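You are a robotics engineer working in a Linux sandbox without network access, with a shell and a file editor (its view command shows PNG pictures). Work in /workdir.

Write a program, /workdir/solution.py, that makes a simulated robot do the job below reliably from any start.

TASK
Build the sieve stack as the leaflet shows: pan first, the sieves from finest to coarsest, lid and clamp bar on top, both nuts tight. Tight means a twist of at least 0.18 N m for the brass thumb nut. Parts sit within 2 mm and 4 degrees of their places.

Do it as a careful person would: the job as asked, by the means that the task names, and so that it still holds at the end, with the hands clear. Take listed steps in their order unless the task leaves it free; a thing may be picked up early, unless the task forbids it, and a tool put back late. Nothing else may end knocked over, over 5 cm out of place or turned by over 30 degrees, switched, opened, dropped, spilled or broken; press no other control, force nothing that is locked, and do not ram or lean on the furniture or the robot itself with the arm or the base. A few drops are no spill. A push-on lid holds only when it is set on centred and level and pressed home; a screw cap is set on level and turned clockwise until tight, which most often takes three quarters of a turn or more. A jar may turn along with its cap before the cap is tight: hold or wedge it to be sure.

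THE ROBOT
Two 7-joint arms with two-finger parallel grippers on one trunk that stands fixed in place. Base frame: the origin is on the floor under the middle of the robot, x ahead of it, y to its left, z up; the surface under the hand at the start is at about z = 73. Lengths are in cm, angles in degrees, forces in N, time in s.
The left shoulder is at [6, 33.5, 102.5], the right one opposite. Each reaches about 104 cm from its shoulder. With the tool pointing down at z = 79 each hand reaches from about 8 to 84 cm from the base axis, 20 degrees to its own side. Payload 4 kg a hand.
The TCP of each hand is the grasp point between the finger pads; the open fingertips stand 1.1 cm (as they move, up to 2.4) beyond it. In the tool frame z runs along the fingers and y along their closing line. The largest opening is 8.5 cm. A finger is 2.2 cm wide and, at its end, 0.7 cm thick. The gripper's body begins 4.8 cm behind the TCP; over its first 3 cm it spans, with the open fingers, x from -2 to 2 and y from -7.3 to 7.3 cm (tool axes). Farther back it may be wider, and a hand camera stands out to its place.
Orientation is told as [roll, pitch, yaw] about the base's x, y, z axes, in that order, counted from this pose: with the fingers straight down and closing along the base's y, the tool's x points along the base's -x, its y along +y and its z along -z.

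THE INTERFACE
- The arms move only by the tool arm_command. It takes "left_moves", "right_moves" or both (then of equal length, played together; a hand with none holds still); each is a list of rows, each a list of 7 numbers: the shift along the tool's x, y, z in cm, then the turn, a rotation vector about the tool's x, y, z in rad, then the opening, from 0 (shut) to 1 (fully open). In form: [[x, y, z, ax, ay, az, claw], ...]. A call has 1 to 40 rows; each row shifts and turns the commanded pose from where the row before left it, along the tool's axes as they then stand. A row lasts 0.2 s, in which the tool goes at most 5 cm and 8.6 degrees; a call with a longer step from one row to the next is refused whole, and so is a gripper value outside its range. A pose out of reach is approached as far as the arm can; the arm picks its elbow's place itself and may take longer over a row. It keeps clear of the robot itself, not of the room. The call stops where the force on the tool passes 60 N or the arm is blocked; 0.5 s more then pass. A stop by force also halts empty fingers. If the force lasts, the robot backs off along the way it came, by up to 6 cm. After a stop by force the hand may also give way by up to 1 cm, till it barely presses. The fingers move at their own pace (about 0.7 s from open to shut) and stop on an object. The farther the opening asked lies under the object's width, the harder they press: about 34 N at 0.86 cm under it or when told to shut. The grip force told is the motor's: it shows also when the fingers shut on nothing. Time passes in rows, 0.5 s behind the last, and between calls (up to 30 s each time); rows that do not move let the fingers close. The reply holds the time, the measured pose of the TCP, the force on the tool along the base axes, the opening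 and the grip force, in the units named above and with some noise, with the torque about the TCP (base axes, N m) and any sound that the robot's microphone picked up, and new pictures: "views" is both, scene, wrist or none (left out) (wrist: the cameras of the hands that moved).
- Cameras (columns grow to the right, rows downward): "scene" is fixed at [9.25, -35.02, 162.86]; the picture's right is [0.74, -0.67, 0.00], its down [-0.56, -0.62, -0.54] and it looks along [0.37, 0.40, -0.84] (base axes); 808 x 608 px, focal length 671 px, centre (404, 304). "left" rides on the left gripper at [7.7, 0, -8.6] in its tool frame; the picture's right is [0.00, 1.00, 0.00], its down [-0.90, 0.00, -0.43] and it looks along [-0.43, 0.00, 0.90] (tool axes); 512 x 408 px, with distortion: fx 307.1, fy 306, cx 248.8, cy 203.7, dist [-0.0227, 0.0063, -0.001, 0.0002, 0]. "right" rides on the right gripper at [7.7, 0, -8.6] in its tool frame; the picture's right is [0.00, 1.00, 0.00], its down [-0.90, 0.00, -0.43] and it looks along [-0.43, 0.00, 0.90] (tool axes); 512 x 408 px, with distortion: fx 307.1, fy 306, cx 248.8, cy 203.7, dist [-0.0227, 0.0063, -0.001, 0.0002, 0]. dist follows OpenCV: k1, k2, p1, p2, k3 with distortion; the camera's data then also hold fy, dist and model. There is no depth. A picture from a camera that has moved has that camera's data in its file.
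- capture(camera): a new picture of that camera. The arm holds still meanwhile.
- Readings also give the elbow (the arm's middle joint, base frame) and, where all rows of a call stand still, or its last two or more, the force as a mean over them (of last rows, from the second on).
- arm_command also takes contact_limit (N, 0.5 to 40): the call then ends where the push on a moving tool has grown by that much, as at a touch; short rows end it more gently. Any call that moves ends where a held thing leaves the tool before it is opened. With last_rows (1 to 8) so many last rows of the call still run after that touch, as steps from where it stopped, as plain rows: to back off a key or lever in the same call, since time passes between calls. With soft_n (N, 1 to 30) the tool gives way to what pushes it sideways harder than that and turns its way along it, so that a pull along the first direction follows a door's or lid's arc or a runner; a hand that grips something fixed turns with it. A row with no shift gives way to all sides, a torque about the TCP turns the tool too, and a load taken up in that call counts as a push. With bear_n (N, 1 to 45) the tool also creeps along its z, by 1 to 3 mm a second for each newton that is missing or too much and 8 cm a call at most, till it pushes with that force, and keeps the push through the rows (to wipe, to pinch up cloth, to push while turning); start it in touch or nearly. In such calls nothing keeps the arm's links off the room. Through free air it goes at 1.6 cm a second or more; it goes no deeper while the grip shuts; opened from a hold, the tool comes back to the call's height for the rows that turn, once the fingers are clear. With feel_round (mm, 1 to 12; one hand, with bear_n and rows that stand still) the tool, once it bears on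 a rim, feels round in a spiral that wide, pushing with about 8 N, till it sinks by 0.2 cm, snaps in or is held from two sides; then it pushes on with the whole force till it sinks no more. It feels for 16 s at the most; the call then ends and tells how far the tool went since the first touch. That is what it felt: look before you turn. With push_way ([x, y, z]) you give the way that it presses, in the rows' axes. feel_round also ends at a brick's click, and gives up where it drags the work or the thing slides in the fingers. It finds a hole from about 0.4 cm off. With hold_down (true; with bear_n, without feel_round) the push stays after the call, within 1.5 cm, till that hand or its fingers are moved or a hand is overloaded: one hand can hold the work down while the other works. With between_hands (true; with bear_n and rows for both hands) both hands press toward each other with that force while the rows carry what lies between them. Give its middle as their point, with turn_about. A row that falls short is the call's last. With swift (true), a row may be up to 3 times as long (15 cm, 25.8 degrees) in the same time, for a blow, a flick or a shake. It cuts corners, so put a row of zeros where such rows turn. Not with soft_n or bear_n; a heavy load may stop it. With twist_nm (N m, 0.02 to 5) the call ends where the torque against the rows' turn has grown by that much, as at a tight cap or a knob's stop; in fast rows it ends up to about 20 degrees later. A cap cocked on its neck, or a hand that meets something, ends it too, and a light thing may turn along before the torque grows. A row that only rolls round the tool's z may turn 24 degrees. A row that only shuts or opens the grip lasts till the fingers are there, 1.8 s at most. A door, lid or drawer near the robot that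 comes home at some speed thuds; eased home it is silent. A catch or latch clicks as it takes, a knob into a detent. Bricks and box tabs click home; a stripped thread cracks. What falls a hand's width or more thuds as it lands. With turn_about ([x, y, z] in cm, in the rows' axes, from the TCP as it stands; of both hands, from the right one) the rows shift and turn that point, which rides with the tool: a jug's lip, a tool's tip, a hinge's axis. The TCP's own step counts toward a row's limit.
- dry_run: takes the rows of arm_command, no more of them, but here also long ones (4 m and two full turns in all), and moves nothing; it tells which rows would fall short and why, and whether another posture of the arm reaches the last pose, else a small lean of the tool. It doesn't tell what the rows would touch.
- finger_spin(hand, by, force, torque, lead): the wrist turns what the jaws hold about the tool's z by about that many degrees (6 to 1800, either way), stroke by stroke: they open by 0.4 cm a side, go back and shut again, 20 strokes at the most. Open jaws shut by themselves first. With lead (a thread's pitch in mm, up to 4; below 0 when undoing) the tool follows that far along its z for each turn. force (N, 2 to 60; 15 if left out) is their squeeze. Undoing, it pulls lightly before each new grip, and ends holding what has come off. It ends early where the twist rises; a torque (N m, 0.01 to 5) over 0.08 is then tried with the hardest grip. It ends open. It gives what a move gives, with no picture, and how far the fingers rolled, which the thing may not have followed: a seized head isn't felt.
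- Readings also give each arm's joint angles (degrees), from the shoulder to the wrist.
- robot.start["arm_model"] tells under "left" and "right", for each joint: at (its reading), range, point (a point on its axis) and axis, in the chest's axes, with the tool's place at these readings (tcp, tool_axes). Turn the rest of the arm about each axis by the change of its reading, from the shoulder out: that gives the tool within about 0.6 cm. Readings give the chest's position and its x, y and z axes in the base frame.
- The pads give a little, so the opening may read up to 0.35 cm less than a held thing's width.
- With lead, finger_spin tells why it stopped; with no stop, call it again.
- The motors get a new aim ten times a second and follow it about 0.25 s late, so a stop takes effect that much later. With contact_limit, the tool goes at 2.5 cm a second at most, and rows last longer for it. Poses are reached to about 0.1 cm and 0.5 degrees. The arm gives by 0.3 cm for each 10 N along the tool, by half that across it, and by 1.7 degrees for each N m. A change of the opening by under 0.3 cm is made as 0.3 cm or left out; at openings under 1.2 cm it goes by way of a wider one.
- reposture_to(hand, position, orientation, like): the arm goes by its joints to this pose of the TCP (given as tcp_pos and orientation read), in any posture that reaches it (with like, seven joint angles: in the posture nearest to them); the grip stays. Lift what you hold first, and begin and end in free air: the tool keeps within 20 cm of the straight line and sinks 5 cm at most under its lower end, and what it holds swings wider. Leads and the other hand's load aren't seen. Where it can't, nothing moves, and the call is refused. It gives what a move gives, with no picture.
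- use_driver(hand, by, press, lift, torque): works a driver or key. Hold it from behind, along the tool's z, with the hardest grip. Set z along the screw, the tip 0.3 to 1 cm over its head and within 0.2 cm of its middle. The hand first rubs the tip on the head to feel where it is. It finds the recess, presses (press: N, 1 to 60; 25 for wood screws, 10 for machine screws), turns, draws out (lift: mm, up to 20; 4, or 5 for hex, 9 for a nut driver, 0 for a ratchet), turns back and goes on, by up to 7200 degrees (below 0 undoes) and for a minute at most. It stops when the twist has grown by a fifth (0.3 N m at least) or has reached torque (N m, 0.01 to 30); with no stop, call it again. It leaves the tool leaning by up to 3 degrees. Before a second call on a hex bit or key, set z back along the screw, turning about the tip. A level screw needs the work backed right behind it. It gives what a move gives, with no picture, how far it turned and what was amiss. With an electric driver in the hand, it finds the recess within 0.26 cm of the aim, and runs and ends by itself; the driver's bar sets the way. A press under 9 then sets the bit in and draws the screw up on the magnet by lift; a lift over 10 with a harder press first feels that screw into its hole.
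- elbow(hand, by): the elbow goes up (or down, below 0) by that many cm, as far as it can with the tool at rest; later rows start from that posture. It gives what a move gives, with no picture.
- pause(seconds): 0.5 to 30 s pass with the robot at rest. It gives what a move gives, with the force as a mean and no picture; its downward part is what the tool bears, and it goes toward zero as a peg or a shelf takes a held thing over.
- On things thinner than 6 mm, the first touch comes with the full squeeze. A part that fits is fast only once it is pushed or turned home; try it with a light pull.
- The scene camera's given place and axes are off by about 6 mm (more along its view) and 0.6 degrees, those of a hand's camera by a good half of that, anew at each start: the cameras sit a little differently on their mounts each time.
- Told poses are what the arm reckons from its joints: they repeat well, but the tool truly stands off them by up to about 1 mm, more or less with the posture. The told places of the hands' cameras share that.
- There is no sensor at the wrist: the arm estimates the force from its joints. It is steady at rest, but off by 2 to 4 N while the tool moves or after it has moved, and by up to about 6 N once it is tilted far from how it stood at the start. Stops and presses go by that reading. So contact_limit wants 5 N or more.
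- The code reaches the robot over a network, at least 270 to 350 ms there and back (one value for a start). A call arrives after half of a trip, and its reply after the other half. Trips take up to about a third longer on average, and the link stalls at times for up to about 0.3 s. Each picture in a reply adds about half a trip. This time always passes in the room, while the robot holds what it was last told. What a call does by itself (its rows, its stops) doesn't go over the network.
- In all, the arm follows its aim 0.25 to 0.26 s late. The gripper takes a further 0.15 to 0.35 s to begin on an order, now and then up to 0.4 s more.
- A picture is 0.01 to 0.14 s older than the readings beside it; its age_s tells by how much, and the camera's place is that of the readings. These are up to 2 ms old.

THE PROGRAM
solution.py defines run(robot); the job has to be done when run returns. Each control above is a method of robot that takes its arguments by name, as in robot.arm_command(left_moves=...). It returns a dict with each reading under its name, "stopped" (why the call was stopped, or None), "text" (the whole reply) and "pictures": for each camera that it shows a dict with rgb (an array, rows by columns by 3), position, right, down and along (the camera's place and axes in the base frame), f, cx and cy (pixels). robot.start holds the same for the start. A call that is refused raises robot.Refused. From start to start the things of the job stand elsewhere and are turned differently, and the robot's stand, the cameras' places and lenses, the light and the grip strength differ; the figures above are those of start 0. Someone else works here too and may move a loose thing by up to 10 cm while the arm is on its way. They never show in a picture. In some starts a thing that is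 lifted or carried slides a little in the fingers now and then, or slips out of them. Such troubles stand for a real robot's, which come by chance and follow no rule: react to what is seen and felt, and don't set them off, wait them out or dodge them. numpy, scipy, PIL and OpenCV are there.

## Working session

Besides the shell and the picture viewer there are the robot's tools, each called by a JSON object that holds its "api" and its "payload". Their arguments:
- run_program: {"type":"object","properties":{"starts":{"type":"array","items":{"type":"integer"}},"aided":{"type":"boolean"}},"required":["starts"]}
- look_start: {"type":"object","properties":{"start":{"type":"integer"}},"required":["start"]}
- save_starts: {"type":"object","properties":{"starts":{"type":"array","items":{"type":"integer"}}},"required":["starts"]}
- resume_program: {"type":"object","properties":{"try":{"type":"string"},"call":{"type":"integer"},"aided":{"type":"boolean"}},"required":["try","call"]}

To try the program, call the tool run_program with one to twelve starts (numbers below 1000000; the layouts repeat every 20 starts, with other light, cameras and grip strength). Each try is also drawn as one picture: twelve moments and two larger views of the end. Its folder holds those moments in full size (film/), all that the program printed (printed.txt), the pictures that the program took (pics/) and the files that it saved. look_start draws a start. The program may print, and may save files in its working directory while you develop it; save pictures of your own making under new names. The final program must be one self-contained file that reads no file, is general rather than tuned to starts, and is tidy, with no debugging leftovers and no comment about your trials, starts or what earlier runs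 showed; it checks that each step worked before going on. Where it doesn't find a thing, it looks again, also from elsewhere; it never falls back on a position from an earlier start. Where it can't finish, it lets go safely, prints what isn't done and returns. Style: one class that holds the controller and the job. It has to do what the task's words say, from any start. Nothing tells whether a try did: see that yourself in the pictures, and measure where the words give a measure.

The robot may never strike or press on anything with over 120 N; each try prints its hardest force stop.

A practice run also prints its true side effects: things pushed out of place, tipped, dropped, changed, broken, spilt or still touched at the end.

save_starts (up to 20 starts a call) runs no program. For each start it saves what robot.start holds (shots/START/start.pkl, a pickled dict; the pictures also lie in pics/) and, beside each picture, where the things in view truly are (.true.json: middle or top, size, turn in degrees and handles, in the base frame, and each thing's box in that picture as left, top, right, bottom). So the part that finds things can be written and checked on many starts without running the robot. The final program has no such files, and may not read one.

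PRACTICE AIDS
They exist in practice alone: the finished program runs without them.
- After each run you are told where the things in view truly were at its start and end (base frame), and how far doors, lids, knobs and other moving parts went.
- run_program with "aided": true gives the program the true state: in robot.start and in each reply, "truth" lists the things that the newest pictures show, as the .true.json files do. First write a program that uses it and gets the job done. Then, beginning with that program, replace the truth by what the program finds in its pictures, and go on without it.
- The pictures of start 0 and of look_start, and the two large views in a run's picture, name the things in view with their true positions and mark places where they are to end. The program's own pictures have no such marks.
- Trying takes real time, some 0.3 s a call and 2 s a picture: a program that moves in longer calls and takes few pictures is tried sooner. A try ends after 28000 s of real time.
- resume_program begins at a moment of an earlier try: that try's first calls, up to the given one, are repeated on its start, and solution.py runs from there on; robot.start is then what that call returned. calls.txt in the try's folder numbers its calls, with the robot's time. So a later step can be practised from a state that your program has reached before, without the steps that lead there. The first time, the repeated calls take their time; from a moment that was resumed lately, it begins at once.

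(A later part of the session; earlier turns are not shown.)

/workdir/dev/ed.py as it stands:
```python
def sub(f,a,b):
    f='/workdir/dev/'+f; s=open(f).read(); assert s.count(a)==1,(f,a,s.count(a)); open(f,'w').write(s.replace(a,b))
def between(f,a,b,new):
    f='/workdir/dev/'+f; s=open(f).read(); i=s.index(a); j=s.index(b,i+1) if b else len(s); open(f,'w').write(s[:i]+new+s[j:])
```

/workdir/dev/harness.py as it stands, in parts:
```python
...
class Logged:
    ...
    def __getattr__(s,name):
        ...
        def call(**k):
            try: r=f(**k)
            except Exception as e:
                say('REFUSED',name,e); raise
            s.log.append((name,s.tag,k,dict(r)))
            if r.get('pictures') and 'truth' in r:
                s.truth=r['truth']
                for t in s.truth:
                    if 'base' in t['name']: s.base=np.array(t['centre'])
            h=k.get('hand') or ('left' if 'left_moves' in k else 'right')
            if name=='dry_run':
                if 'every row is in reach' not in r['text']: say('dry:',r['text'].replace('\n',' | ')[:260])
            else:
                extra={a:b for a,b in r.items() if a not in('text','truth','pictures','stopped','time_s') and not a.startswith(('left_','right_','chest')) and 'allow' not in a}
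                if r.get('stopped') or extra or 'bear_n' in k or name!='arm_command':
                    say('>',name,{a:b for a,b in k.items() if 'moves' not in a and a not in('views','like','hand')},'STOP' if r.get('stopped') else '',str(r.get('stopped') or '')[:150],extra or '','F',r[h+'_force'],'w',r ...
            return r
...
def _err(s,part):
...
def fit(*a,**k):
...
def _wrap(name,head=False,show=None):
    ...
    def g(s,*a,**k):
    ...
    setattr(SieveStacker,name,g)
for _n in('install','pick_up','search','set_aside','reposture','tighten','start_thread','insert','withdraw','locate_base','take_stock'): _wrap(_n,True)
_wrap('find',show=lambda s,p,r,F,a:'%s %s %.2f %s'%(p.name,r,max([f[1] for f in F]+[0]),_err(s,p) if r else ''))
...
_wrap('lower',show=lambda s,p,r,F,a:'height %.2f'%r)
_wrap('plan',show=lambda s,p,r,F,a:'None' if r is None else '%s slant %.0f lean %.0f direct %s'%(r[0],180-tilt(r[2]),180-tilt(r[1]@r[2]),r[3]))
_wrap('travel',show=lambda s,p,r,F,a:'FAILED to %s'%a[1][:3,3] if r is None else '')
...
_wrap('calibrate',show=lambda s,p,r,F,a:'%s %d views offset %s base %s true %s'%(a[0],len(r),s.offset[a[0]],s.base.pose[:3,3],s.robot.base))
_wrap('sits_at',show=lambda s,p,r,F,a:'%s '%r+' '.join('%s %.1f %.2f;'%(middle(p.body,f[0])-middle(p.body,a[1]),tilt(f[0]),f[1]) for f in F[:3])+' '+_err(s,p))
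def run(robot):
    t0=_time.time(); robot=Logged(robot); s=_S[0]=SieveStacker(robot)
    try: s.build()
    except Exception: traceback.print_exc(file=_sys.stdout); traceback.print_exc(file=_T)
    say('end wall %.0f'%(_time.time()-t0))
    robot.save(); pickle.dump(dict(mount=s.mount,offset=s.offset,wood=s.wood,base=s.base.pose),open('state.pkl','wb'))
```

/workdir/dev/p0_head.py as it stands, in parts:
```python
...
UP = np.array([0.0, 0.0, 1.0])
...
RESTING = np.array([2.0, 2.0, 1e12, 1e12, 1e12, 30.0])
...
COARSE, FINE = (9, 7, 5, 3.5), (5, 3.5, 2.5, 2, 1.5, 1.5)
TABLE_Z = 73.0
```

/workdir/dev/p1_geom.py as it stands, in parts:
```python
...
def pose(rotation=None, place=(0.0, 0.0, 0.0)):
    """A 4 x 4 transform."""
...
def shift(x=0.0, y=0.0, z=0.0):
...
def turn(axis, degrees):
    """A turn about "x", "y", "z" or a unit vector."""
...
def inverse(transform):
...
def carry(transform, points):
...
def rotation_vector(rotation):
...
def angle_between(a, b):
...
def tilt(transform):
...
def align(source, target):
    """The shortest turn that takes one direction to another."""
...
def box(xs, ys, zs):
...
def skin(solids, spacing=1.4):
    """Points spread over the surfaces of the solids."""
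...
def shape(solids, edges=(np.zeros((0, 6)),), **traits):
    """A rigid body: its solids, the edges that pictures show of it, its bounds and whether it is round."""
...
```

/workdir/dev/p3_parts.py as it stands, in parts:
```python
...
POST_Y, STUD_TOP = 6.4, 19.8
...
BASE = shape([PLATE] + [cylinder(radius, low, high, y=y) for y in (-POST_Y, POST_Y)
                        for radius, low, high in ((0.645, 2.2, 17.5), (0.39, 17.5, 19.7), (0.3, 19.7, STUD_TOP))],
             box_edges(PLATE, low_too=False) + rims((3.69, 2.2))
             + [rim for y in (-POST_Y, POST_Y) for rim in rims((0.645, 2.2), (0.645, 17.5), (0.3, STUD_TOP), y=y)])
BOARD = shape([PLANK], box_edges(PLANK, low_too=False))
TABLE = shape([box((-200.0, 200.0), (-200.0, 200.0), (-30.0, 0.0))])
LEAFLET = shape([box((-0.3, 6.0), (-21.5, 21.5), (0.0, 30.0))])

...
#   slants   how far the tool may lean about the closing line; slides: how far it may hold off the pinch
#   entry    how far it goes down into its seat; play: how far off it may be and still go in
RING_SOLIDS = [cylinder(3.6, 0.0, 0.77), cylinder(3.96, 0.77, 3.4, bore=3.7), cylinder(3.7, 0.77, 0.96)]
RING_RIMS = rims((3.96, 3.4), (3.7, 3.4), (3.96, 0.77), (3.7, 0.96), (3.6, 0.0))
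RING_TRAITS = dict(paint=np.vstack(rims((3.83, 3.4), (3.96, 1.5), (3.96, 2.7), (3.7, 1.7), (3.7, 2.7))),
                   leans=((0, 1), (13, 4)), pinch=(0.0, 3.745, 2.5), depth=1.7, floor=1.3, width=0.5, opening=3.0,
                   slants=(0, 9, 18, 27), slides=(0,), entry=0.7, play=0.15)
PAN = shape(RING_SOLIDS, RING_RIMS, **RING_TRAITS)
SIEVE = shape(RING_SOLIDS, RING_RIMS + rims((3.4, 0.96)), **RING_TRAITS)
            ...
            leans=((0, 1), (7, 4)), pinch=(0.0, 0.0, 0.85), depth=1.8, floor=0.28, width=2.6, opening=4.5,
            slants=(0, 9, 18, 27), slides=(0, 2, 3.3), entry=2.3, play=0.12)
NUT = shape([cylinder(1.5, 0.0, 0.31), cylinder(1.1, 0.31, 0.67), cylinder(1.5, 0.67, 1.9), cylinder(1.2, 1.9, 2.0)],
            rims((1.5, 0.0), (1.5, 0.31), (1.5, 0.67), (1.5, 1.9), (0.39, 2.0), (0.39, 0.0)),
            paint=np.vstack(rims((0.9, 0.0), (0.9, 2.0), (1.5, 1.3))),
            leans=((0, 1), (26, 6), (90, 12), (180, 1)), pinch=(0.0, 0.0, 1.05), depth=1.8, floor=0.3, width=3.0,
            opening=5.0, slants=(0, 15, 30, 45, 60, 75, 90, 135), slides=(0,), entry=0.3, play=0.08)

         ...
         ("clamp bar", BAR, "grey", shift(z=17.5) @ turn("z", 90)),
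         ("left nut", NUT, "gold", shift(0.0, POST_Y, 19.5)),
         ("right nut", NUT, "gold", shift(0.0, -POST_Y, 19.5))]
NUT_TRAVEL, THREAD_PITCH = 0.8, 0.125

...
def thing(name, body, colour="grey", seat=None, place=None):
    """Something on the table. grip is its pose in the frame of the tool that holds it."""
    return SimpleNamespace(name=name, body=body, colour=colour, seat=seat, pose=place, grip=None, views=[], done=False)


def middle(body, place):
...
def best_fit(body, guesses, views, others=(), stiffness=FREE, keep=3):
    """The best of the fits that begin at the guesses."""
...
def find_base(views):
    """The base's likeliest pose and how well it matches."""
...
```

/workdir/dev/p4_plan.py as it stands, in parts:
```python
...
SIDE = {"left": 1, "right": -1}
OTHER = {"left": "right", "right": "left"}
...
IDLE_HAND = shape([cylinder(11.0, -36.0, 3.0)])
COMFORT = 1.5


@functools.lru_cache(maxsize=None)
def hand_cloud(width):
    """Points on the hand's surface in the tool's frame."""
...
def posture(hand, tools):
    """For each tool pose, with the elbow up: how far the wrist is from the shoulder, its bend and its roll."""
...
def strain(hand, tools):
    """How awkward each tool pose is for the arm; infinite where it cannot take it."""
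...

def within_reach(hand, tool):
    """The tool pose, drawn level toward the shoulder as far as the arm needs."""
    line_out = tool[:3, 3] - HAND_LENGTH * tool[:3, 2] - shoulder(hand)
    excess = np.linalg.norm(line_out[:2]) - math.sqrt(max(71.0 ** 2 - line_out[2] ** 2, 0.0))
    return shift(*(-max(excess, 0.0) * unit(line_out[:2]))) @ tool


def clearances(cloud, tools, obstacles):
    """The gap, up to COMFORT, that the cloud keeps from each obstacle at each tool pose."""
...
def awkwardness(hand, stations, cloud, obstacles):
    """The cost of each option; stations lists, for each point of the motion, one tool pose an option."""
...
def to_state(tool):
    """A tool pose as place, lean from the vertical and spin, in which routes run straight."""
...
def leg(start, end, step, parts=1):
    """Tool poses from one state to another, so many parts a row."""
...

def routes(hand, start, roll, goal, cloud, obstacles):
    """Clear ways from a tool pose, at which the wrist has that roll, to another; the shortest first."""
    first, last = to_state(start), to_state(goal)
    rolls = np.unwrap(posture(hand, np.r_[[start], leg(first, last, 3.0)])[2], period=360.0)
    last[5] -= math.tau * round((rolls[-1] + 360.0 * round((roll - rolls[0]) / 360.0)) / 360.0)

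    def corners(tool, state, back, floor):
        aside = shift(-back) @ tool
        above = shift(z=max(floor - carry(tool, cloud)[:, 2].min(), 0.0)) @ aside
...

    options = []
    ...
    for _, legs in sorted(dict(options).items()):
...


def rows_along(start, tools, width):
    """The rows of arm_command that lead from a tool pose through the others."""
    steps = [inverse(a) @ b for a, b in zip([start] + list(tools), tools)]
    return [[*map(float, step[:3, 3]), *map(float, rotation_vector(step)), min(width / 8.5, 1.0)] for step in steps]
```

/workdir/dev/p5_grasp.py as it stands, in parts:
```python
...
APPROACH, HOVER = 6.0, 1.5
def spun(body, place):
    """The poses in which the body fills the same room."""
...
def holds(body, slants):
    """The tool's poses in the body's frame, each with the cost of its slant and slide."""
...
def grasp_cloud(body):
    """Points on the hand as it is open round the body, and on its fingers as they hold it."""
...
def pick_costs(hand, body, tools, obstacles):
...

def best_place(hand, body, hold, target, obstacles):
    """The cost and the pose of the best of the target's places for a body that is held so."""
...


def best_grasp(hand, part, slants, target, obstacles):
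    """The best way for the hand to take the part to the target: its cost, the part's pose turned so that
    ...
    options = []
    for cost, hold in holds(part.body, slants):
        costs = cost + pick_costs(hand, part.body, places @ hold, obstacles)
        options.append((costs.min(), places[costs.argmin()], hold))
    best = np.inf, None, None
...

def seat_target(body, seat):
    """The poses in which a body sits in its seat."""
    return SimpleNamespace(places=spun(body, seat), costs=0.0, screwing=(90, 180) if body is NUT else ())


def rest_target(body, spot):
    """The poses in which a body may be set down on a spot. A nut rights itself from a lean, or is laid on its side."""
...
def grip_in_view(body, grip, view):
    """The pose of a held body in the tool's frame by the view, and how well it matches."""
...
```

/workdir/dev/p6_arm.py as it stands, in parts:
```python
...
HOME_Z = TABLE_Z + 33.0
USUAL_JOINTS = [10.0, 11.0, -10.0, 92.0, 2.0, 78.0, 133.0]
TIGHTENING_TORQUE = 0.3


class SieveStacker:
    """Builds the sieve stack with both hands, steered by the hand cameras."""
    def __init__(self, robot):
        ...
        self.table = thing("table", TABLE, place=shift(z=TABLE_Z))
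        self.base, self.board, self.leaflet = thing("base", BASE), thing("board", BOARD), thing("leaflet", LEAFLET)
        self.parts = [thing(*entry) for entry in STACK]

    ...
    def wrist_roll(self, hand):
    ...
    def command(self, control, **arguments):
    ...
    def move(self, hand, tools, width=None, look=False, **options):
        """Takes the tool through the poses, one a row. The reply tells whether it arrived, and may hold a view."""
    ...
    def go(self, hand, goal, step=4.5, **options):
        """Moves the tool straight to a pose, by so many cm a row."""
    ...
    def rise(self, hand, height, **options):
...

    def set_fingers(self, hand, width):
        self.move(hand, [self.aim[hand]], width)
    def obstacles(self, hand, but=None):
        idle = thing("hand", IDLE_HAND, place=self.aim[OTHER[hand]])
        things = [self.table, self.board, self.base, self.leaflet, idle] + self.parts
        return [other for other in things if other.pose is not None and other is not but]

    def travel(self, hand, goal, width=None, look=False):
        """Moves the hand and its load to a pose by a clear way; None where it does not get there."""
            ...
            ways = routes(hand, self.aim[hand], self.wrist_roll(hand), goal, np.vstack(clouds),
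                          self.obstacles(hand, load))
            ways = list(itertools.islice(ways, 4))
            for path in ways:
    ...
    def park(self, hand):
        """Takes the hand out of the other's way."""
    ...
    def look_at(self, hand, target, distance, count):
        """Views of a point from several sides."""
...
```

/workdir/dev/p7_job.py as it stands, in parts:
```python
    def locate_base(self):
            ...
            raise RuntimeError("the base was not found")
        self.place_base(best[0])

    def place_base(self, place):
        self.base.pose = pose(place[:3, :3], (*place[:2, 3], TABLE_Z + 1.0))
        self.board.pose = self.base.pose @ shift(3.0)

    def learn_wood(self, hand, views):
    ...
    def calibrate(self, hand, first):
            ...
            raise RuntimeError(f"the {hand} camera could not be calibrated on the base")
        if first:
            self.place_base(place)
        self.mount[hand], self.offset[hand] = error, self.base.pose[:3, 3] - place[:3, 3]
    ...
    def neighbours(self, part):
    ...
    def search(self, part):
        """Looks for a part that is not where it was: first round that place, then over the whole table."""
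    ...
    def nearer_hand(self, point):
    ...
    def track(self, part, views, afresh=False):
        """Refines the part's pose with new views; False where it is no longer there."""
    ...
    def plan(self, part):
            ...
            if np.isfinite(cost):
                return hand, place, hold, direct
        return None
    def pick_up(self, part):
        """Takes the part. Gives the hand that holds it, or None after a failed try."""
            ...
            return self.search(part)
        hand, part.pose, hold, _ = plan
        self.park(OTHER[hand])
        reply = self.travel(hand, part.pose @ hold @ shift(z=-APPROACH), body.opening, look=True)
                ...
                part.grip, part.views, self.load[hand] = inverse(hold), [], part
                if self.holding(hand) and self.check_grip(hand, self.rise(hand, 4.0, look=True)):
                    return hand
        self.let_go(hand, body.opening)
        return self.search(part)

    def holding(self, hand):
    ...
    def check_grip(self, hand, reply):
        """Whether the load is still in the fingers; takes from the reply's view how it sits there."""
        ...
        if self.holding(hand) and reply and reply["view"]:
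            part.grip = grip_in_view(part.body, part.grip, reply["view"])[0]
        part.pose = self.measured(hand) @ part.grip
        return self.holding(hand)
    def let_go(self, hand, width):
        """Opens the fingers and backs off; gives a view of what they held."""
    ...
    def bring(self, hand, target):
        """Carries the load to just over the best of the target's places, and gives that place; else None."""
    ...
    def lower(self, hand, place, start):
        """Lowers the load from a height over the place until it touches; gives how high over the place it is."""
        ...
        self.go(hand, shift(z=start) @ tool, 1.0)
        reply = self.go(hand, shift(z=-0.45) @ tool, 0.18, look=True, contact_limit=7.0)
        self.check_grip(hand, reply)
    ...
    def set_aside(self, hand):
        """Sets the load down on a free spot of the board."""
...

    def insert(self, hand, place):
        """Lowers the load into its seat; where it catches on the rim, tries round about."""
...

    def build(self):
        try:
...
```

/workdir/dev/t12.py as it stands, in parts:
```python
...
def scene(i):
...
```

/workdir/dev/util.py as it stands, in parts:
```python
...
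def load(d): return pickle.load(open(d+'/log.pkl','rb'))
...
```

```bash
cd /workdir && cp -r dev dev_bak1 && python3 - <<'E'
import sys; sys.path.insert(0,'dev')
from ed import *
sub('p3_parts.py','''LEAFLET = shape(''','''WALL = shape([box((-200.0, 200.0), (-200.0, -62.0), (0.0, 200.0))])
LEAFLET = shape(''')
sub('p3_parts.py','''    """Something on the table. grip is its pose in the frame of the tool that holds it."""
    return SimpleNamespace(name=name, body=body, colour=colour, seat=seat, pose=place, grip=None, views=[], done=False)
''','''    """Something on the table. grip is its pose in the frame of the tool that holds it;
    tried lists the tool poses from which it could not be taken."""
    return SimpleNamespace(name=name, body=body, colour=colour, seat=seat, pose=place,
                           grip=None, views=[], tried=[], done=False)
''')
between('p4_plan.py','def routes(','def rows_along','''def corner_lists(hand, start, goal, cloud, loaded):
    """Ways between two tool poses, each as its corners near the start and near the goal.
    A load may also stay low till it is beside its goal, and rise there."""
    def over(tool, floor):
        return within_reach(hand, shift(z=max(TABLE_Z + floor - carry(tool, cloud)[:, 2].min(), 0.0)) @ tool)

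    for floor, leave, arrive in itertools.product(FLOORS, (0.0, -8.0), (0.0, -8.0)):
        out, gate = shift(leave) @ start, shift(arrive) @ goal
        yield [out, over(out, floor)], [over(gate, floor), gate]
    across = start[1, 3] - goal[1, 3]
    for floor, (x, y), top in itertools.product(FLOORS[:2], GATES if loaded else (), (0.0, FLOORS[-1])):
        gate = shift(x, math.copysign(y, across)) @ goal
        low = over(shift(z=-TABLE_Z) @ gate, floor)
        beside = shift(y=np.clip(across, -11.0, 11.0)) @ low if x else low
        yield [over(start, floor)], [beside, low, over(gate, top), over(goal, top)]


def routes(hand, start, roll, goal, cloud, obstacles, hazard=None):
    """Clear ways from a tool pose, at which the wrist has that roll, to another; the cheapest first.
    With a load, hazard gives the cost of a row at each tool pose."""
    first, last = to_state(start), to_state(goal)
    rolls = np.unwrap(posture(hand, np.r_[[start], leg(first, last, 3.0)])[2], period=360.0)
    last[5] -= math.tau * round((rolls[-1] + 360.0 * round((roll - rolls[0]) / 360.0)) / 360.0)
    options = {}
    for early, late in corner_lists(hand, start, goal, cloud, hazard is not None):
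        states = ([first] + [np.r_[tool[:3, 3], first[3:]] for tool in early]
                  + [np.r_[tool[:3, 3], last[3:]] for tool in late] + [last])
        legs = [(a, b) for a, b in zip(states, states[1:]) if np.abs(a - b).max() > 1e-9] or [(first, last)]
        tools = np.concatenate([leg(a, b, 4.5, parts=3) for a, b in legs])
        length = sum(np.linalg.norm((a - b)[:3]) + 2.0 for a, b in legs)
        options[round(length + (hazard(tools).sum() / 3 if hazard else 0.0), 6)] = legs, tools
    needed = np.minimum(clearances(cloud, np.array([start, goal]), obstacles).min(0) - 0.1, COMFORT - 0.3)
    for cost in sorted(options):
        legs, tools = options[cost]
        if all((clearances(cloud, tools[offset::3], obstacles) >= needed).all() for offset in range(3)):
            path = []
            for a, b in legs:
                path += path[-1:] + list(leg(a, b, 4.5))
            yield path


''')
sub('p4_plan.py','''COMFORT = 1.5
''','''COMFORT = 1.5
FLOORS = (5.5, 7.0, 12.0, 17.0, 23.0)
GATES = ((9.3, 0.0), (7.0, 0.0), (-8.5, 0.0), (0.0, 7.0), (0.0, 12.5))
''')
sub('p4_plan.py','''    return [[*map(float, step[:3, 3]), *map(float, rotation_vector(step)), min(width / 8.5, 1.0)] for step in steps]''',
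'''    return [np.r_[step[:3, 3], rotation_vector(step), min(width / 8.5, 1.0)].round(6).tolist() for step in steps]''')
sub('p5_grasp.py','''        costs = cost + pick_costs(hand, part.body, places @ hold, obstacles)
''','''        tools = places @ hold
        costs = cost + pick_costs(hand, part.body, tools, obstacles)
        for tool in part.tried:
            costs += 4.0 * ((tools[:, :3, :3] * tool[:3, :3]).sum((1, 2)) > 2.8)
''')
sub('p6_arm.py','''        self.base, self.board, self.leaflet = thing("base", BASE), thing("board", BOARD), thing("leaflet", LEAFLET)
''','''        self.wall, self.leaflet = thing("wall", WALL), thing("leaflet", LEAFLET)
        self.base, self.board = thing("base", BASE), thing("board", BOARD)
''')
sub('p6_arm.py','[self.table, self.board, self.base, self.leaflet, idle]','[self.table, self.wall, self.board, self.base, self.leaflet, idle]')
sub('p6_arm.py','''    def travel(self, hand, goal, width=None, look=False):''','''    def hazard(self, load, tools):
        """How bad a slip would be at each tool pose: the higher, and the nearer to the table's edge, the worse."""
        x, _, z = (inverse(self.board.pose) @ tools @ load.grip)[:, :3, 3].T
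        return np.maximum(z, 0.0) * np.where(x < -9.0, 3.0, 1.0)

    def travel(self, hand, goal, width=None, look=False):''')
sub('p6_arm.py','''                          self.obstacles(hand, load))
''','''                          self.obstacles(hand, load), load and functools.partial(self.hazard, load))
''')
E
cat dev/t11.py; cat dev/t12.py; cat dev/fake.py | head -60
```

```text
# offline grasp planning on all layouts
from t12 import *
def one(i):
    V,T,base,P,fixed=scene(i); out=[]
    f=f'dev/cache/c{i}.pkl'
    if not os.path.exists(f):
        for p in P:
            m=middle(p.body,p.pose); t=min(T,key=lambda t:np.linalg.norm(m-t['centre']))
            cv=[v for v in V if isinstance(v.tag,tuple) and np.allclose(v.tag[2],t['centre'])]
            oth=[base]+[o for o in P if o is not p]; vs=cv+views_of(p.pose,[v for v in V if v.tag in('calib','survey')],3)
            g=[p.pose]+lying_guesses(p.body,shift(m[0],m[1])@turn('z',np.degrees(math.atan2(p.pose[1,0],p.pose[0,0]))),p.body.leans)
            p.pose,sc=settled(p.body,*best_fit(p.body,g,vs,oth),vs,oth)
            e=middle(p.body,p.pose)-t['centre']
            if np.abs(e).max()>.2 or abs(tilt(p.pose)-t['tilt'])>2.5: print('   ',i,p.name,e.round(2),round(tilt(p.pose),1),t['tilt'],round(sc,2))
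        pickle.dump([p.pose for p in P],open(f,'wb'))
    for p,q in zip(P,pickle.load(open(f,'rb'))): p.pose=q
    for p in P:
        t0=time.time(); obs=fixed+[o for o in P if o is not p]; R=[]
        relay=p.body is NUT and tilt(p.pose)>10
        for h in SIDE:
            tg=rest_target(p.body,base.pose@shift(4,23*SIDE[h])) if relay else seat_target(p.body,base.pose@p.seat)
            c,pl,hold=best_grasp(h,p,p.body.slants if relay or p.body is not NUT else (0,),tg,obs)
            if pl is None: R.append((c,h[0],0,0,0,0,0)); continue
            c2,g=best_place(h,p.body,hold,tg,obs)
            c+=0.15*max(0,-SIDE[h]*(p.pose[1,3]-base.pose[1,3]))
            R.append((c,h[0],180-tilt(hold),180-tilt(pl@hold),c2,tilt(g),carry(hold,[0,0,p.body.depth])[0]))
        R.sort(); r=R[0]
        if r[0]>1.1 or r[2]>10: out.append('%s%s %s %.1f/%.1f s%.0f l%.0f%s%s'%(p.name[:6],'*' if relay else '',r[1],r[0],r[4],r[2],r[3],' r%.0f'%r[5] if relay else '',' x%.0f'%r[6] if p.body is BAR else ''))
        p.pose=base.pose@p.seat
    return '%d '%(i)+' | '.join(out)
if __name__=='__main__':
    from multiprocessing import Pool
    with Pool(2) as P:
        for r in P.imap(one,[int(a) for a in sys.argv[1:]] or range(20)): print(r)
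from util import *
cv2.setNumThreads(1)
def scene(i):
    V,T,base=setup(i); S=pickle.load(open(f'dev/cache/s{i}.pkl','rb'))
    order=[5,0,1,2,3,4,6]+sorted([7,8],key=lambda k:-S[k][1][1,3])
    P=[thing(n,b,c,seat,S[k][1]) for (n,b,c,seat),k in zip(STACK,order)]
    P[6].pose=P[6].pose@turn('z',90)
    tl=[t for t in T if 'leaf' in t['name']][0]
    L=thing('leaf',LEAFLET,place=shift(tl['centre'][0],tl['centre'][1],73)@turn('z',tl['yaw']+90)@shift(-9.6)@turn('y',27))
    return V,T,base,P,[thing('table',TABLE,place=shift(z=73)),thing('board',BOARD,place=base.pose@shift(3)),base,L]
if __name__=='__main__':
  for i,k in ((2,6),(4,6),(7,6),(9,6),(14,6),(17,6),(15,5),(0,8),(9,7),(12,6)):
    V,T,base,P,fixed=scene(i); p=P[k]
    for q in P[:k]: q.pose=base.pose@q.seat
    m=middle(p.body,p.pose); t=min(T,key=lambda t:np.linalg.norm(m-t['centre']))
    print(i,p.name,m.round(1),'base',base.pose[:2,3],'axis',p.pose[:3,2].round(2),'x',p.pose[:3,0].round(2),t['centre'],t['tilt'],t['yaw'])
    obs=fixed+[o for o in P if o is not p]
    for h in SIDE:
        best=[]
        for c,hold in holds(p.body,p.body.slants):
            tools=spun(p.body,p.pose)@hold; s=np.maximum(strain(h,tools),strain(h,tools@shift(z=-6)))
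            g=clearances(grasp_cloud(p.body),tools,obs)
            for a,b,tl in zip(s,g,tools): best.append((np.isinf(a),-b.min(),a,obs[b.argmin()].name,c/.03,posture(h,tl[None])))
        best.sort(key=lambda r:r[:2]); r=best[0]; print('   ',h,'gap %.2f strain %.1f %s slant %.0f'%(-r[1],r[2],r[3],r[4]),np.array(r[5]).ravel().round())
# kinematic stand-in to catch coding errors offline
import sys,pickle,json,numpy as np
sys.path.insert(0,'/workdir')
import solution as S
from scipy.spatial.transform import Rotation as Rot
class Fake:
    class Refused(Exception): pass
    def __init__(s,i):
        s.start=pickle.load(open(f'/workdir/shots/{i}/start.pkl','rb')); s.start['truth']=json.load(open(f'/workdir/shots/{i}/pics/000_scene.true.json'))['things']
        s.r=dict(s.start); s.t=0
        s.T={h:S.pose(Rot.from_euler('xyz',s.r[h+'_orientation'],degrees=True).as_matrix(),s.r[h+'_tcp_pos'])@S.DOWN for h in S.SIDE}
    def dry_run(s,**k): return {'text':'every row is in reach'}
    def arm_command(s,**k):
        r={'stopped':None,'pictures':{}}
        for h in S.SIDE:
            for row in k.get(h+'_moves',[]):
                assert np.linalg.norm(row[:3])<=5 and np.degrees(np.linalg.norm(row[3:6]))<=8.6,row
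                s.T[h]=s.T[h]@S.pose(Rot.from_rotvec(row[3:6]).as_matrix(),row[:3]); s.t+=.2
            if h+'_moves' in k:
                s.r[h+'_joint angles']=[0]*6+[-S.SIDE[h]*S.posture(h,s.T[h][None])[2][0].round()]
                if 'views' in k: r['pictures'][h]=s.start['pictures'][h]
            s.r[h+'_tcp_pos']=s.T[h][:3,3].copy(); s.r[h+'_orientation']=Rot.from_matrix((s.T[h]@S.DOWN)[:3,:3]).as_euler('xyz',degrees=True)
        s.t+=.85; s.r['time_s']=round(s.t,1); return {**s.r,**r}
def vo(self,hand,reply):
    v=S.make_view(reply['pictures'][hand],hand,8.5); self.calibrated(v); return v
S.SieveStacker.view_of=vo
S.Logged.save=lambda s:None
S.run(Fake(int(sys.argv[1])))
```

```bash
cd /workdir && python3 - <<'E'
import sys; sys.path.insert(0,'dev')
from ed import *
sub('p3_parts.py','''#   entry    how far it goes down into its seat; play: how far off it may be and still go in
''','''#   entry    how far it goes down into its seat; play: how far off it may be and still go in
#   thread   how far it is then screwed down
''')
sub('p3_parts.py','entry=0.7, play=0.15)\nPAN','entry=0.7, play=0.15, thread=0.0)\nPAN')
sub('p3_parts.py','entry=0.7, play=0.15)\nBAR','entry=0.7, play=0.15, thread=0.0)\nBAR')
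sub('p3_parts.py','entry=2.3, play=0.12)','entry=2.3, play=0.12, thread=0.0)')
sub('p3_parts.py','entry=0.3, play=0.08)','entry=0.3, play=0.08, thread=0.8)')
sub('p3_parts.py','(0.0, POST_Y, 19.5)','(0.0, POST_Y, 18.7)')
sub('p3_parts.py','(0.0, -POST_Y, 19.5)','(0.0, -POST_Y, 18.7)')
sub('p3_parts.py','NUT_TRAVEL, THREAD_PITCH = 0.8, 0.125','THREAD_PITCH = 0.125')
sub('p5_grasp.py','''    """The poses in which a body sits in its seat."""
    return SimpleNamespace(places=spun(body, seat), costs=0.0, screwing=(90, 180) if body is NUT else ())
''','''    """The poses in which a body is set into its seat, or onto its thread."""
    places = spun(body, shift(z=body.thread) @ seat)
    return SimpleNamespace(places=places, costs=0.0, screwing=(90, 180) if body.thread else ())
''')
sub('p6_arm.py','''TIGHTENING_TORQUE = 0.3
''','''FIRST_TURN, WOUND_BACK = 200.0, 130.0
TIGHTENING_TORQUE, PROVEN_TORQUE = 0.3, 0.23
''')
sub('p6_arm.py','''    def set_fingers(self''','''    def roll(self, hand, degrees, step, **options):
        """Turns the tool about its axis, clockwise above zero, by so many degrees a row."""
        angles = np.linspace(0.0, degrees, math.ceil(abs(degrees) / step + 1e-9) + 1)[1:]
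        return self.move(hand, [self.aim[hand] @ turn("z", angle) for angle in angles], **options)

    def set_fingers(self''')
sub('p7_job.py','''        self.place_base(best[0])

''','''        self.place_table(best[0])

    def place_table(self, base):
        """Sets the poses of the base and of what stands fixed round it."""
        self.place_base(base)
        self.board.pose, self.wall.pose = self.base.pose @ shift(3.0), self.base.pose

''')
sub('p7_job.py','''        self.base.pose = pose(place[:3, :3], (*place[:2, 3], TABLE_Z + 1.0))
        self.board.pose = self.base.pose @ shift(3.0)
''','''        """Sets the pose of the base and of the parts that are fitted."""
        self.base.pose = pose(place[:3, :3], (*place[:2, 3], TABLE_Z + 1.0))
        for part in self.parts:
            if part.done:
                part.pose = self.base.pose @ part.seat

    def follow_base(self, views):
        """Keeps track of the base, which stands loose; False where the views do not show it near its place."""
        others = [part for part in self.parts if part.pose is not None]
        place, score = fit(BASE, self.base.pose, views, others, FINE, RESTING)
        if score < 0.5:
            guesses = [self.base.pose @ shift(0.7 * x, 0.7 * y) @ turn("z", 6 * yaw)
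                       for x, y, yaw in itertools.product((-1, 0, 1), repeat=3)]
            place, score = best_fit(BASE, guesses, views, others, RESTING)
        if score > 0.42:
            self.place_base(place)
        return score > 0.42

    def regain_base(self, hand):
        """Takes the hand away and lets the other one look for the base."""
        self.go(hand, shift(z=max(HOME_Z - 4.0 - self.aim[hand][2, 3], 0.0)) @ self.aim[hand], 2.0)
        self.park(hand)
        views = self.look_at(OTHER[hand], carry(self.base.pose, 8.0 * UP), 32.0, 3)
        if not self.follow_base(views):
            place, score = find_base(views)
            if score < 0.25:
                raise RuntimeError("the base was not found again")
            self.place_base(place)
            self.follow_base(views)
        self.park(OTHER[hand])
''')
sub('p7_job.py','''        if first:
            self.place_base(place)''','''        if first:
            self.place_table(place)''')
sub('p7_job.py','''                return hand, place, hold, direct''','''                return hand, place, hold''')
sub('p7_job.py','''        hand, part.pose, hold, _ = plan
''','''        hand, part.pose, hold = plan
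        part.tried.append(part.pose @ hold)
''')
sub('p7_job.py','''look=True)):
                    return hand
''','''look=True)):
                    part.tried = []
                    return hand
''')
sub('p7_job.py','''            part.grip = grip_in_view(part.body, part.grip, reply["view"])[0]
''','''            part.grip, part.views = grip_in_view(part.body, part.grip, reply["view"])[0], [reply["view"]]
''')
sub('p7_job.py','shift(z=-0.45) @ tool, 0.18','shift(z=-0.7) @ tool, 0.18')
between('p7_job.py','    def insert(','    def build(','''    def put_in(self, hand):
        """Carries the load to its seat and sets it in; gives its place there, or None."""
        part = self.load[hand]
        for _ in range(3):
            if part.body.thread and angle_between(part.grip[:3, 2], -UP) > 5.0:
                return None
            place = self.bring(hand, seat_target(part.body, self.base.pose @ part.seat))
            if place is None:
                return None
            on_base = inverse(self.base.pose) @ place
            if self.follow_base(part.views):
                return on_base if self.insert(hand, on_base) else None
            self.regain_base(hand)
        return None

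    def insert(self, hand, on_base):
        """Lowers the load into its seat; where it catches on the rim, tries round about."""
        part = self.load[hand]
        body = part.body
        for way in (None, 0, 180, 60, 240, 120, 300):
            aside = np.zeros(3) if way is None else carry(turn("z", way), (1.2 * body.play, 0.0, 0.0))
            place = shift(*aside) @ self.base.pose @ on_base
            target = SimpleNamespace(places=place[None], costs=0.0, screwing=())
            cost = best_place(hand, body, inverse(part.grip), target, self.obstacles(hand, part))[0]
            if not np.isfinite(cost) or (body.thread and angle_between(part.grip[:3, 2], -UP) > 5.0):
                return False
            height = self.lower(hand, place, body.entry + 0.5)
            if not self.holding(hand):
                return False
            if -0.45 < height < 0.4 and tilt(part.pose) < 3.5 and (not body.thread or self.start_thread(hand)):
                return True
            if not self.check_grip(hand, self.rise(hand, body.entry + 1.2 - height, look=True)):
                return False
            self.follow_base(part.views)
        return False

    def start_thread(self, hand):
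        """Turns the held nut under a light push. The thread has caught if the nut goes down with the turn."""
        self.move(hand, [self.aim[hand]] * 3, bear_n=6.0)
        before, axis = self.aim[hand], shift(*self.load[hand].grip[:3, 3])
        angles = np.linspace(0.0, FIRST_TURN, 26)
        tools = [before @ axis @ turn("z", angle) @ inverse(axis) for angle in angles]
        self.move(hand, tools[1:], bear_n=6.0)
        if before[2, 3] - self.aim[hand][2, 3] > 0.5 * THREAD_PITCH * FIRST_TURN / 360.0:
            return self.holding(hand)
        self.move(hand, [self.aim[hand] @ axis @ turn("z", -angle) @ inverse(axis) for angle in angles[1:]])
        return False

    def release_at(self, hand, part, on_base):
        """Lets go of the part at a place on the base and sees where it stays."""
        part.pose = self.base.pose @ on_base
        views = [self.let_go(hand, part.body.opening)]
        self.follow_base(views)
        place, others = self.base.pose @ on_base, self.neighbours(part)
        part.pose, score = fit(part.body, place, views, others, FINE, RESTING)
        part.views = views
        if score > max(fit(part.body, place, views, others, COARSE + FINE)[1] - 0.08, 0.35) and self.in_seat(part):
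            return
        part.pose, views = place, self.look_at(hand, middle(part.body, place), 19.0, 2)
        self.follow_base(views)
        if not self.track(part, views):
            self.search(part)

    def in_seat(self, part):
        """Whether the part was last seen in its seat, or a nut on its thread."""
        error = inverse(self.base.pose @ part.seat) @ part.pose
        x, y, z = error[:3, 3]
        return math.hypot(x, y) < 0.2 and -0.2 < z < part.body.thread + 0.2 and tilt(error) < 4.0

    def regrip(self, hand, place):
        """Winds the open hand back and takes hold of the nut at its place."""
        self.set_fingers(hand, NUT.width + 1.0)
        self.roll(hand, self.wrist_roll(hand) - WOUND_BACK, 23.0)
        upright = align(self.aim[hand][:3, 2], -UP) @ self.aim[hand]
        self.go(hand, pose(upright[:3, :3], place[:3, 3] + (NUT.pinch[2] + NUT.depth) * UP), 0.8)
        self.set_fingers(hand, 0.0)
        return abs(self.readings[hand + "_width"] - NUT.width) < 0.33

    def bears_twist(self, hand):
        """Whether the held nut is tight: the wrist's torque falls by what it bore when the fingers open."""
        self.roll(hand, 3.0, 1.0, bear_n=12.0, hold_down=True)
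        loaded = self.command("pause", seconds=0.5)[hand + "_wrist_torque"][2]
        self.set_fingers(hand, NUT.width + 1.0)
        return loaded - self.command("pause", seconds=0.5)[hand + "_wrist_torque"][2] > PROVEN_TORQUE

    def screw_down(self, hand, nut):
        """Runs the nut down its thread and tightens it; the push keeps the base from turning along."""
        seat, hold = self.base.pose @ nut.seat, min(holds(NUT, (0,)))[1]
        cost, place = best_place(hand, NUT, hold, seat_target(NUT, seat), self.obstacles(hand, nut))
        if not np.isfinite(cost) or not self.travel(hand, place @ hold @ shift(z=-APPROACH), NUT.opening):
            return False
        left = min(nut.pose[2, 3] - seat[2, 3], NUT.thread - THREAD_PITCH * FIRST_TURN / 360.0)
        tight = False
        for _ in range(18):
            if tight or not self.regrip(hand, shift(z=max(left, 0.0)) @ seat):
                break
            angle, step, push = (260.0, 23.0, 6.0) if left > 1.3 * THREAD_PITCH else (200.0, 5.0, 12.0)
            if self.roll(hand, angle, step, bear_n=push, twist_nm=TIGHTENING_TORQUE)["stopped"]:
                tight = self.bears_twist(hand)
            left -= THREAD_PITCH * angle / 360.0
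        self.release_at(hand, nut, nut.seat)
        return tight and self.in_seat(nut) and nut.pose[2, 3] < seat[2, 3] + 0.2

    def fetch(self, part):
        """One try at bringing the part into its seat. Gives the hand that took it, if any."""
        hand = self.pick_up(part)
        if hand is None:
            return None
        on_base = self.put_in(hand)
        if on_base is not None:
            self.release_at(hand, part, on_base)
        elif self.holding(hand):
            self.set_aside(hand)
        else:
            self.let_go(hand, part.body.opening)
            self.search(part)
        return hand

    def install(self, part):
        """Fits the part, trying again after whatever goes wrong."""
        hand = self.nearer_hand((self.base.pose @ part.seat)[:3, 3])
        if part.pose is None:
            self.search(part)
        for _ in range(10):
            if not self.in_seat(part):
                hand = self.fetch(part) or hand
            if self.in_seat(part) and (not part.body.thread or self.screw_down(hand, part)):
                part.done = True
                return self.place_base(self.base.pose)
        raise RuntimeError(f"the {part.name} could not be fitted")

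''')
sub('harness.py',"'tighten','start_thread','insert'","'screw_down','start_thread','insert','regain_base','release_at'")
sub('harness.py',"direct %s'%(r[0],180-tilt(r[2]),180-tilt(r[1]@r[2]),r[3])","'%(r[0],180-tilt(r[2]),180-tilt(r[1]@r[2]))")
between('harness.py',"_wrap('sits_at'","def run(","""_wrap('release_at',show=lambda s,p,r,F,a:'%s '%s.in_seat(p)+' '.join('%.2f'%f[1] for f in F[-2:])+' '+_err(s,p))
_wrap('follow_base',show=lambda s,p,r,F,a:'%s %.2f/%.2f(%d) %s yaw %.1f true %s'%(r,F[0][1],max(f[1] for f in F),len(F),s.base.pose[:2,3],math.degrees(math.atan2(s.base.pose[1,0],s.base.pose[0,0])),[(t['centre'][:2],t['yaw']) for t in s.robot.truth if 'base' in t['name']]))
_wrap('bears_twist',show=lambda s,p,r,F,a:'%s'%r)
""")
sub('harness.py',"""'F',r[h+'_force'],'w',r[h+'_width'],'p',r[h+'_tcp_pos'])""","""'F',r[h+'_force'],'Tz',r[h+'_wrist_torque'][2],'w',r[h+'_width'],'p',r[h+'_tcp_pos'],'yaw',r[h+'_orientation'][2],'q7',r[h+'_joint angles'][6])""")
sub('harness.py',"str(r.get('stopped') or '')[:150],extra or ''","str(r.get('stopped') or '').replace('stopped in ','').replace(' hand): the ',') ')[:60],{a:b for a,b in extra.items() if not a.startswith('stopped')} or ''")
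E
cat > dev/x_nuts.py <<'E'

_take=SieveStacker.take_stock
def _ts(s):
    _take(s)
    for p in s.parts[:6]: p.skip=True
SieveStacker.take_stock=_ts
_inst=SieveStacker.install
SieveStacker.install=lambda s,p: None if getattr(p,'skip',0) else _inst(s,p)
E
dev/build.sh dev/harness.py dev/x_nuts.py; cat dev/t14.py
```

```text
from util import *
KEY={'pan':'bottom pan','lid':'sieve lid','left nut':'brass thumb nut','right nut':'brass thumb nut'}
R={}
for d in sys.argv[1:]:
    log,V,base=replay(d); names=[s[0] for s in STACK]
    for i,v in V.items():
        if not(v.tag and v.tag[0]=='travel' and v.tag[1]) or np.linalg.norm(v.tool[:2,3]-base.pose[:2,3])>9: continue
        k=names.index(v.tag[1]); tb=[t for t in v.truth if 'base' in t['name']]; tp=[t for t in v.truth if t['name']==KEY.get(names[k],names[k])]
        if not tb or not tp: continue
        tp=min(tp,key=lambda t:np.linalg.norm(v.tool[:3,3]-t['centre'])); c=np.array(tp['centre'])
        if np.linalg.norm(c-v.tool[:3,3])>7: continue
        body=STACK[k][1]; held=thing('h',body,place=shift(*c)@(turn('z',90) if body is BAR else np.eye(4))@shift(*-middle(body,np.eye(4))))
        B=shift(*tb[0]['centre'][:2],74)@turn('z',tb[0]['yaw']+90)
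        oth=[thing('s',b,place=B@s) for n,b,cc,s in STACK[:k]]+[held]
        hp,_=fit(body,held.pose,[v],(),FINE,RESTING) if tilt(held.pose)<3 else (held.pose,0)
        p,sc=fit(BASE,base.pose,[v],oth,COARSE+FINE,RESTING)
        seat=STACK[k][3]; loc=(p@seat)[:2,3]; nom=(base.pose@seat)[:2,3]; tr=(B@seat)[:2,3]; m=middle(body,hp)[:2]
        R.setdefault('nut' if body is NUT else 'bar' if body is BAR else 'ring',[]).append([*(loc-nom),*((loc-m)-(tr-c[:2])),*((nom-m)-(tr-c[:2])),np.degrees(math.atan2(p[1,0],p[0,0]))-tb[0]['yaw']-90,sc])
for k,r in R.items():
    r=np.array(r); print(k,len(r),'rms loc-nom, err local, err nominal, yaw',np.sqrt((r**2).mean(0))[:7].round(3),'minscore',r[:,7].min().round(2))
    if k!='ring': print(r.round(2))
```

```bash
cd /workdir && cat > dev/t15.py <<'E'
# carry routes offline
from t12 import *
def one(i):
    V,T,base,P,fixed=scene(i); out=[]
    for p,q in zip(P,pickle.load(open(f'dev/cache/c{i}.pkl','rb'))): p.pose=q
    fixed=fixed+[thing('wall',WALL,place=base.pose)]; board=fixed[1]
    for p in P:
        obs=fixed+[o for o in P if o is not p]; R=[]
        relay=p.body is NUT and tilt(p.pose)>3
        for h in SIDE:
            tg=rest_target(p.body,base.pose@shift(4,23*SIDE[h])) if relay else seat_target(p.body,base.pose@p.seat)
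            c,pl,hold=best_grasp(h,p,p.body.slants if relay or p.body is not NUT else (0,),tg,obs)
            if pl is not None: R.append((c+.2*max(0,-SIDE[h]*(p.pose[1,3]-base.pose[1,3])),h,pl,hold,tg))
        if not R: out.append(p.name[:6]+' NOPLAN'); p.pose=base.pose@p.seat; continue
        c,h,pl,hold,tg=min(R,key=lambda r:r[0]); g=best_place(h,p.body,hold,tg,obs)[1]; grip=inverse(hold)
        def hz(tools):
            x,_,z=(inverse(board.pose)@tools@grip)[:,:3,3].T; return np.maximum(z,0)*np.where(x<-9,3,1)
        cloud=np.vstack([hand_cloud(round(p.body.width*2)/2),carry(grip,skin(p.body.solids))])
        st=shift(z=4)@pl@hold; go=shift(z=p.body.entry+HOVER)@g@hold; t0=time.time()
        W=list(itertools.islice(routes(h,st,posture(h,st[None])[2][0],go,cloud,obs,hz),4)); dt=time.time()-t0
        if not W: out.append(p.name[:6]+' NOROUTE')
        else:
            w=np.array(W[0]); q=(inverse(base.pose)@w@grip)[:,:3,3]; ok=np.isfinite(strain(h,w)).all()
            k=np.argmax(q[:,2]>q[-1,2]-.3)
            out.append('%s c%.0f n%d h%.0f %s%s %.0fs'%(p.name[:3],c,len(w),hz(w).sum(),'%.0f,%.0f'%tuple(q[k,:2]),'' if ok else ' STRAIN',dt))
        p.pose=base.pose@p.seat
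    return '%d '%i+' | '.join(out)
if __name__=='__main__':
    from multiprocessing import Pool
    with Pool(2) as P:
        for r in P.imap(one,[int(a) for a in sys.argv[1:]] or range(20)): print(r)
E
time python3 dev/t15.py 0 2 4 8 9 14
```

```text
0 pan c1 n31 h136 -6,-22 0s | fin c0 n16 h277 13,15 0s | fin c0 n31 h165 9,0 0s | med c0 n16 h261 -8,0 0s | coa c0 n16 h227 -0,12 0s | lid c0 n26 h529 8,-25 0s | cla c1 n26 h535 13,-2 0s | lef c1 n9 h40 16,26 0s | rig c8 n25 h132 16,-35 0s
2 pan c1 n35 h270 -3,-37 0s | fin c0 n17 h299 13,18 0s | fin c0 n21 h346 5,-35 0s | med c0 n17 h237 -8,0 0s | coa c0 n16 h227 -0,12 0s | lid c1 n19 h375 13,-15 0s | clamp  NOROUTE | lef c0 n31 h249 -0,19 0s | rig c0 n36 h271 0,-19 0s
4 pan c1 n29 h127 -6,-16 0s | fin c0 n19 h289 7,19 0s | fin c0 n18 h673 -10,-35 0s | med c0 n14 h273 -6,13 0s | coa c0 n17 h250 -0,12 0s | lid c0 n26 h529 15,-20 0s | cla c3 n12 h232 14,-2 0s | lef c0 n30 h244 -0,19 0s | rig c6 n21 h113 4,-37 0s
8 pan c1 n29 h145 -7,-16 0s | fin c0 n16 h195 -8,-0 0s | fin c0 n35 h315 -0,-12 0s | med c0 n20 h268 -0,12 0s | coa c0 n17 h249 -0,12 0s | lid c0 n26 h529 9,-21 0s | cla c1 n12 h227 15,2 0s | lef c0 n30 h244 -0,19 0s | rig c0 n36 h271 0,-19 0s
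9 pan c1 n38 h745 -1,-15 0s | fin c0 n14 h228 -8,5 0s | fin c0 n25 h462 -8,-2 0s | med c0 n21 h262 -0,12 0s | coa c0 n19 h268 -0,12 0s | lid c1 n21 h419 11,-17 0s | cla c2 n11 h205 12,0 0s | lef c11 n23 h124 16,27 0s | rig c0 n35 h267 0,-19 0s
14 pan c1 n13 h115 -5,-15 0s | fin c3 n18 h328 15,17 0s | fin c1 n20 h526 8,-20 0s | med c0 n13 h239 -6,9 0s | coa c0 n17 h265 -0,12 0s | lid c1 n29 h297 -0,-12 0s | cla c1 n15 h293 13,0 0s | lef c2 n16 h73 16,29 0s | rig c3 n26 h470 -1,-8 0s
real	0m10.902s
user	0m20.526s
sys	0m0.403s
```

```bash
cd /workdir && python3 - <<'E'
import sys; sys.path.insert(0,'dev')
from ed import *
between('p5_grasp.py','def best_place(','def seat_target','''def best_place(hand, body, hold, target, obstacles, start):
    """The cost and the pose of the best of the target's places for a body that is held so, from a tool pose."""
    tools = target.places @ hold
    stations = [tools, shift(z=body.entry + HOVER) @ tools]
    stations += [target.places @ turn("z", -angle) @ hold for angle in target.screwing]
    costs = awkwardness(hand, stations, grasp_cloud(body), obstacles) + target.costs + turning(hand, start, tools)
    return costs.min(), target.places[costs.argmin()]


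def best_grasp(hand, part, slants, target, obstacles):
    """The best way for the hand to take the part to the target: its cost, the part's pose turned so that
    the pads close along its y, and the tool's pose in that frame."""
    places = spun(part.body, part.pose)
    options = []
    for cost, hold in holds(part.body, slants):
        tools = places @ hold
        costs = cost + pick_costs(hand, part.body, tools, obstacles)
        for tool in part.tried:
            costs += 4.0 * ((tools[:, :3, :3] * tool[:3, :3]).sum((1, 2)) > 2.8)
        options.append((costs, hold))
    best = np.inf, None, None
    for costs, hold in sorted(options, key=lambda option: option[0].min()):
        if costs.min() < best[0]:
            easiest = places[costs.argmin()] @ hold
            cost, goal = best_place(hand, part.body, hold, target, obstacles, easiest)
            costs = costs + cost + turning(hand, goal @ hold, places @ hold) - turning(hand, goal @ hold, easiest[None])
            best = min(best, (costs.min(), places[costs.argmin()], hold), key=lambda option: option[0])
    return best


''')
sub('p4_plan.py','''def within_reach(''','''def turning(hand, start, tools):
    """The cost of rolling the wrist from one tool pose to each of the others."""
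    return np.abs(posture(hand, tools)[2] - posture(hand, start[None])[2]) / 200.0


def within_reach(''')
sub('p7_job.py','target, self.obstacles(hand, part))\n            if not np.isfinite(cost):','target, self.obstacles(hand, part), self.aim[hand])\n            if not np.isfinite(cost):')
sub('p7_job.py','target, self.obstacles(hand, part))[0]','target, self.obstacles(hand, part), self.aim[hand])[0]')
sub('p7_job.py','seat_target(NUT, seat), self.obstacles(hand, nut))','seat_target(NUT, seat), self.obstacles(hand, nut), self.aim[hand])')
sub('p4_plan.py','''    for floor, (x, y), top in itertools.product(FLOORS[:2], GATES if loaded else (), (0.0, FLOORS[-1])):
        gate = shift(x, math.copysign(y, across)) @ goal
        low = over(shift(z=-TABLE_Z) @ gate, floor)
        beside = shift(y=np.clip(across, -11.0, 11.0)) @ low if x else low
''','''    for floor, (x, y, wide), top in itertools.product(FLOORS[:2], GATES if loaded else (), (0.0, FLOORS[-1])):
        gate = shift(x, math.copysign(y, across)) @ goal
        low = over(shift(z=-TABLE_Z) @ gate, floor)
        beside = shift(y=math.copysign(min(abs(across), wide) if wide < 12 else wide, across)) @ low
''')
sub('p4_plan.py','GATES = ((9.3, 0.0), (7.0, 0.0), (-8.5, 0.0), (0.0, 7.0), (0.0, 12.5))','GATES = [(x, 0.0, wide) for x in (-8.5, 7.0, 9.3) for wide in (11.0, 18.0)] + [(0.0, y, 0.0) for y in (7.0, 12.5, 18.0)]')
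sub('t15.py','best_place(h,p.body,hold,tg,obs)[1]','best_place(h,p.body,hold,tg,obs,pl@hold)[1]')
sub('t15.py',"        if not W: out.append(p.name[:6]+' NOROUTE')","""        if not W:
            out.append(p.name[:6]+' NOROUTE')
            if len(sys.argv)==2:
                print(h,(inverse(base.pose)@st).round(2),(inverse(base.pose)@go).round(2),[o.name for o in obs],clearances(cloud,np.array([st,go]),obs),posture(h,np.array([st,go])))""")
E
time python3 dev/t15.py 0 4 8 9 14;  python3 dev/t15.py 2
```

```text
0 pan c1 n15 h64 -6,-22 0s | fin c0 n16 h277 13,15 0s | fin c0 n13 h191 -8,-0 0s | med c0 n19 h126 9,-0 0s | coa c0 n16 h227 0,13 0s | lid c0 n18 h240 -0,-12 0s | cla c1 n13 h249 13,-2 0s | lef c1 n9 h40 16,26 0s | rig c9 n25 h132 16,-35 0s
4 pan c1 n15 h64 -6,-16 0s | fin c0 n18 h219 -8,-0 0s | fin c0 n22 h320 -0,-18 0s | med c0 n14 h250 -6,13 0s | coa c0 n19 h164 9,-0 0s | lid c0 n18 h240 -0,-12 0s | cla c3 n12 h232 14,-2 0s | lef c0 n15 h177 -0,19 0s | rig c6 n18 h96 4,-37 0s
8 pan c1 n11 h124 -7,-16 0s | fin c0 n16 h207 -8,-0 0s | fin c0 n21 h252 -0,-12 0s | med c0 n20 h268 0,13 0s | coa c0 n19 h164 9,-0 0s | lid c0 n17 h236 -0,-12 0s | cla c1 n12 h227 15,2 0s | lef c0 n16 h181 -0,19 0s | rig c0 n16 h181 0,-19 0s
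9 pan c1 n13 h124 -1,-15 0s | fin c0 n14 h228 -8,5 0s | fin c0 n12 h222 -8,-0 0s | med c0 n20 h134 9,-0 0s | coa c0 n19 h268 -0,12 0s | lid c1 n16 h255 4,-17 0s | cla c2 n11 h205 12,0 0s | lef c12 n23 h124 16,27 0s | rig c1 n13 h168 0,-19 0s
14 pan c1 n11 h97 -5,-15 0s | fin c3 n24 h310 15,17 0s | fin c1 n19 h504 8,-20 0s | med c0 n13 h239 -6,9 0s | coa c0 n17 h418 -8,-0 STRAIN 0s | lid c1 n21 h258 -0,-12 0s | cla c1 n15 h293 13,0 0s | lef c2 n10 h47 16,29 0s | rig c3 n16 h232 0,-24 0s
2 pan c1 n15 h131 -3,-37 0s | fin c0 n15 h77 9,-0 0s | fin c0 n21 h270 0,-18 0s | med c0 n20 h133 9,0 0s | coa c0 n18 h141 9,0 0s | lid c1 n16 h255 6,-15 0s | cla c2 n11 h205 11,-0 0s | lef c0 n10 h167 -0,6 0s | rig c0 n14 h172 0,-19 0s
real	0m10.501s
user	0m17.449s
sys	0m0.275s
```

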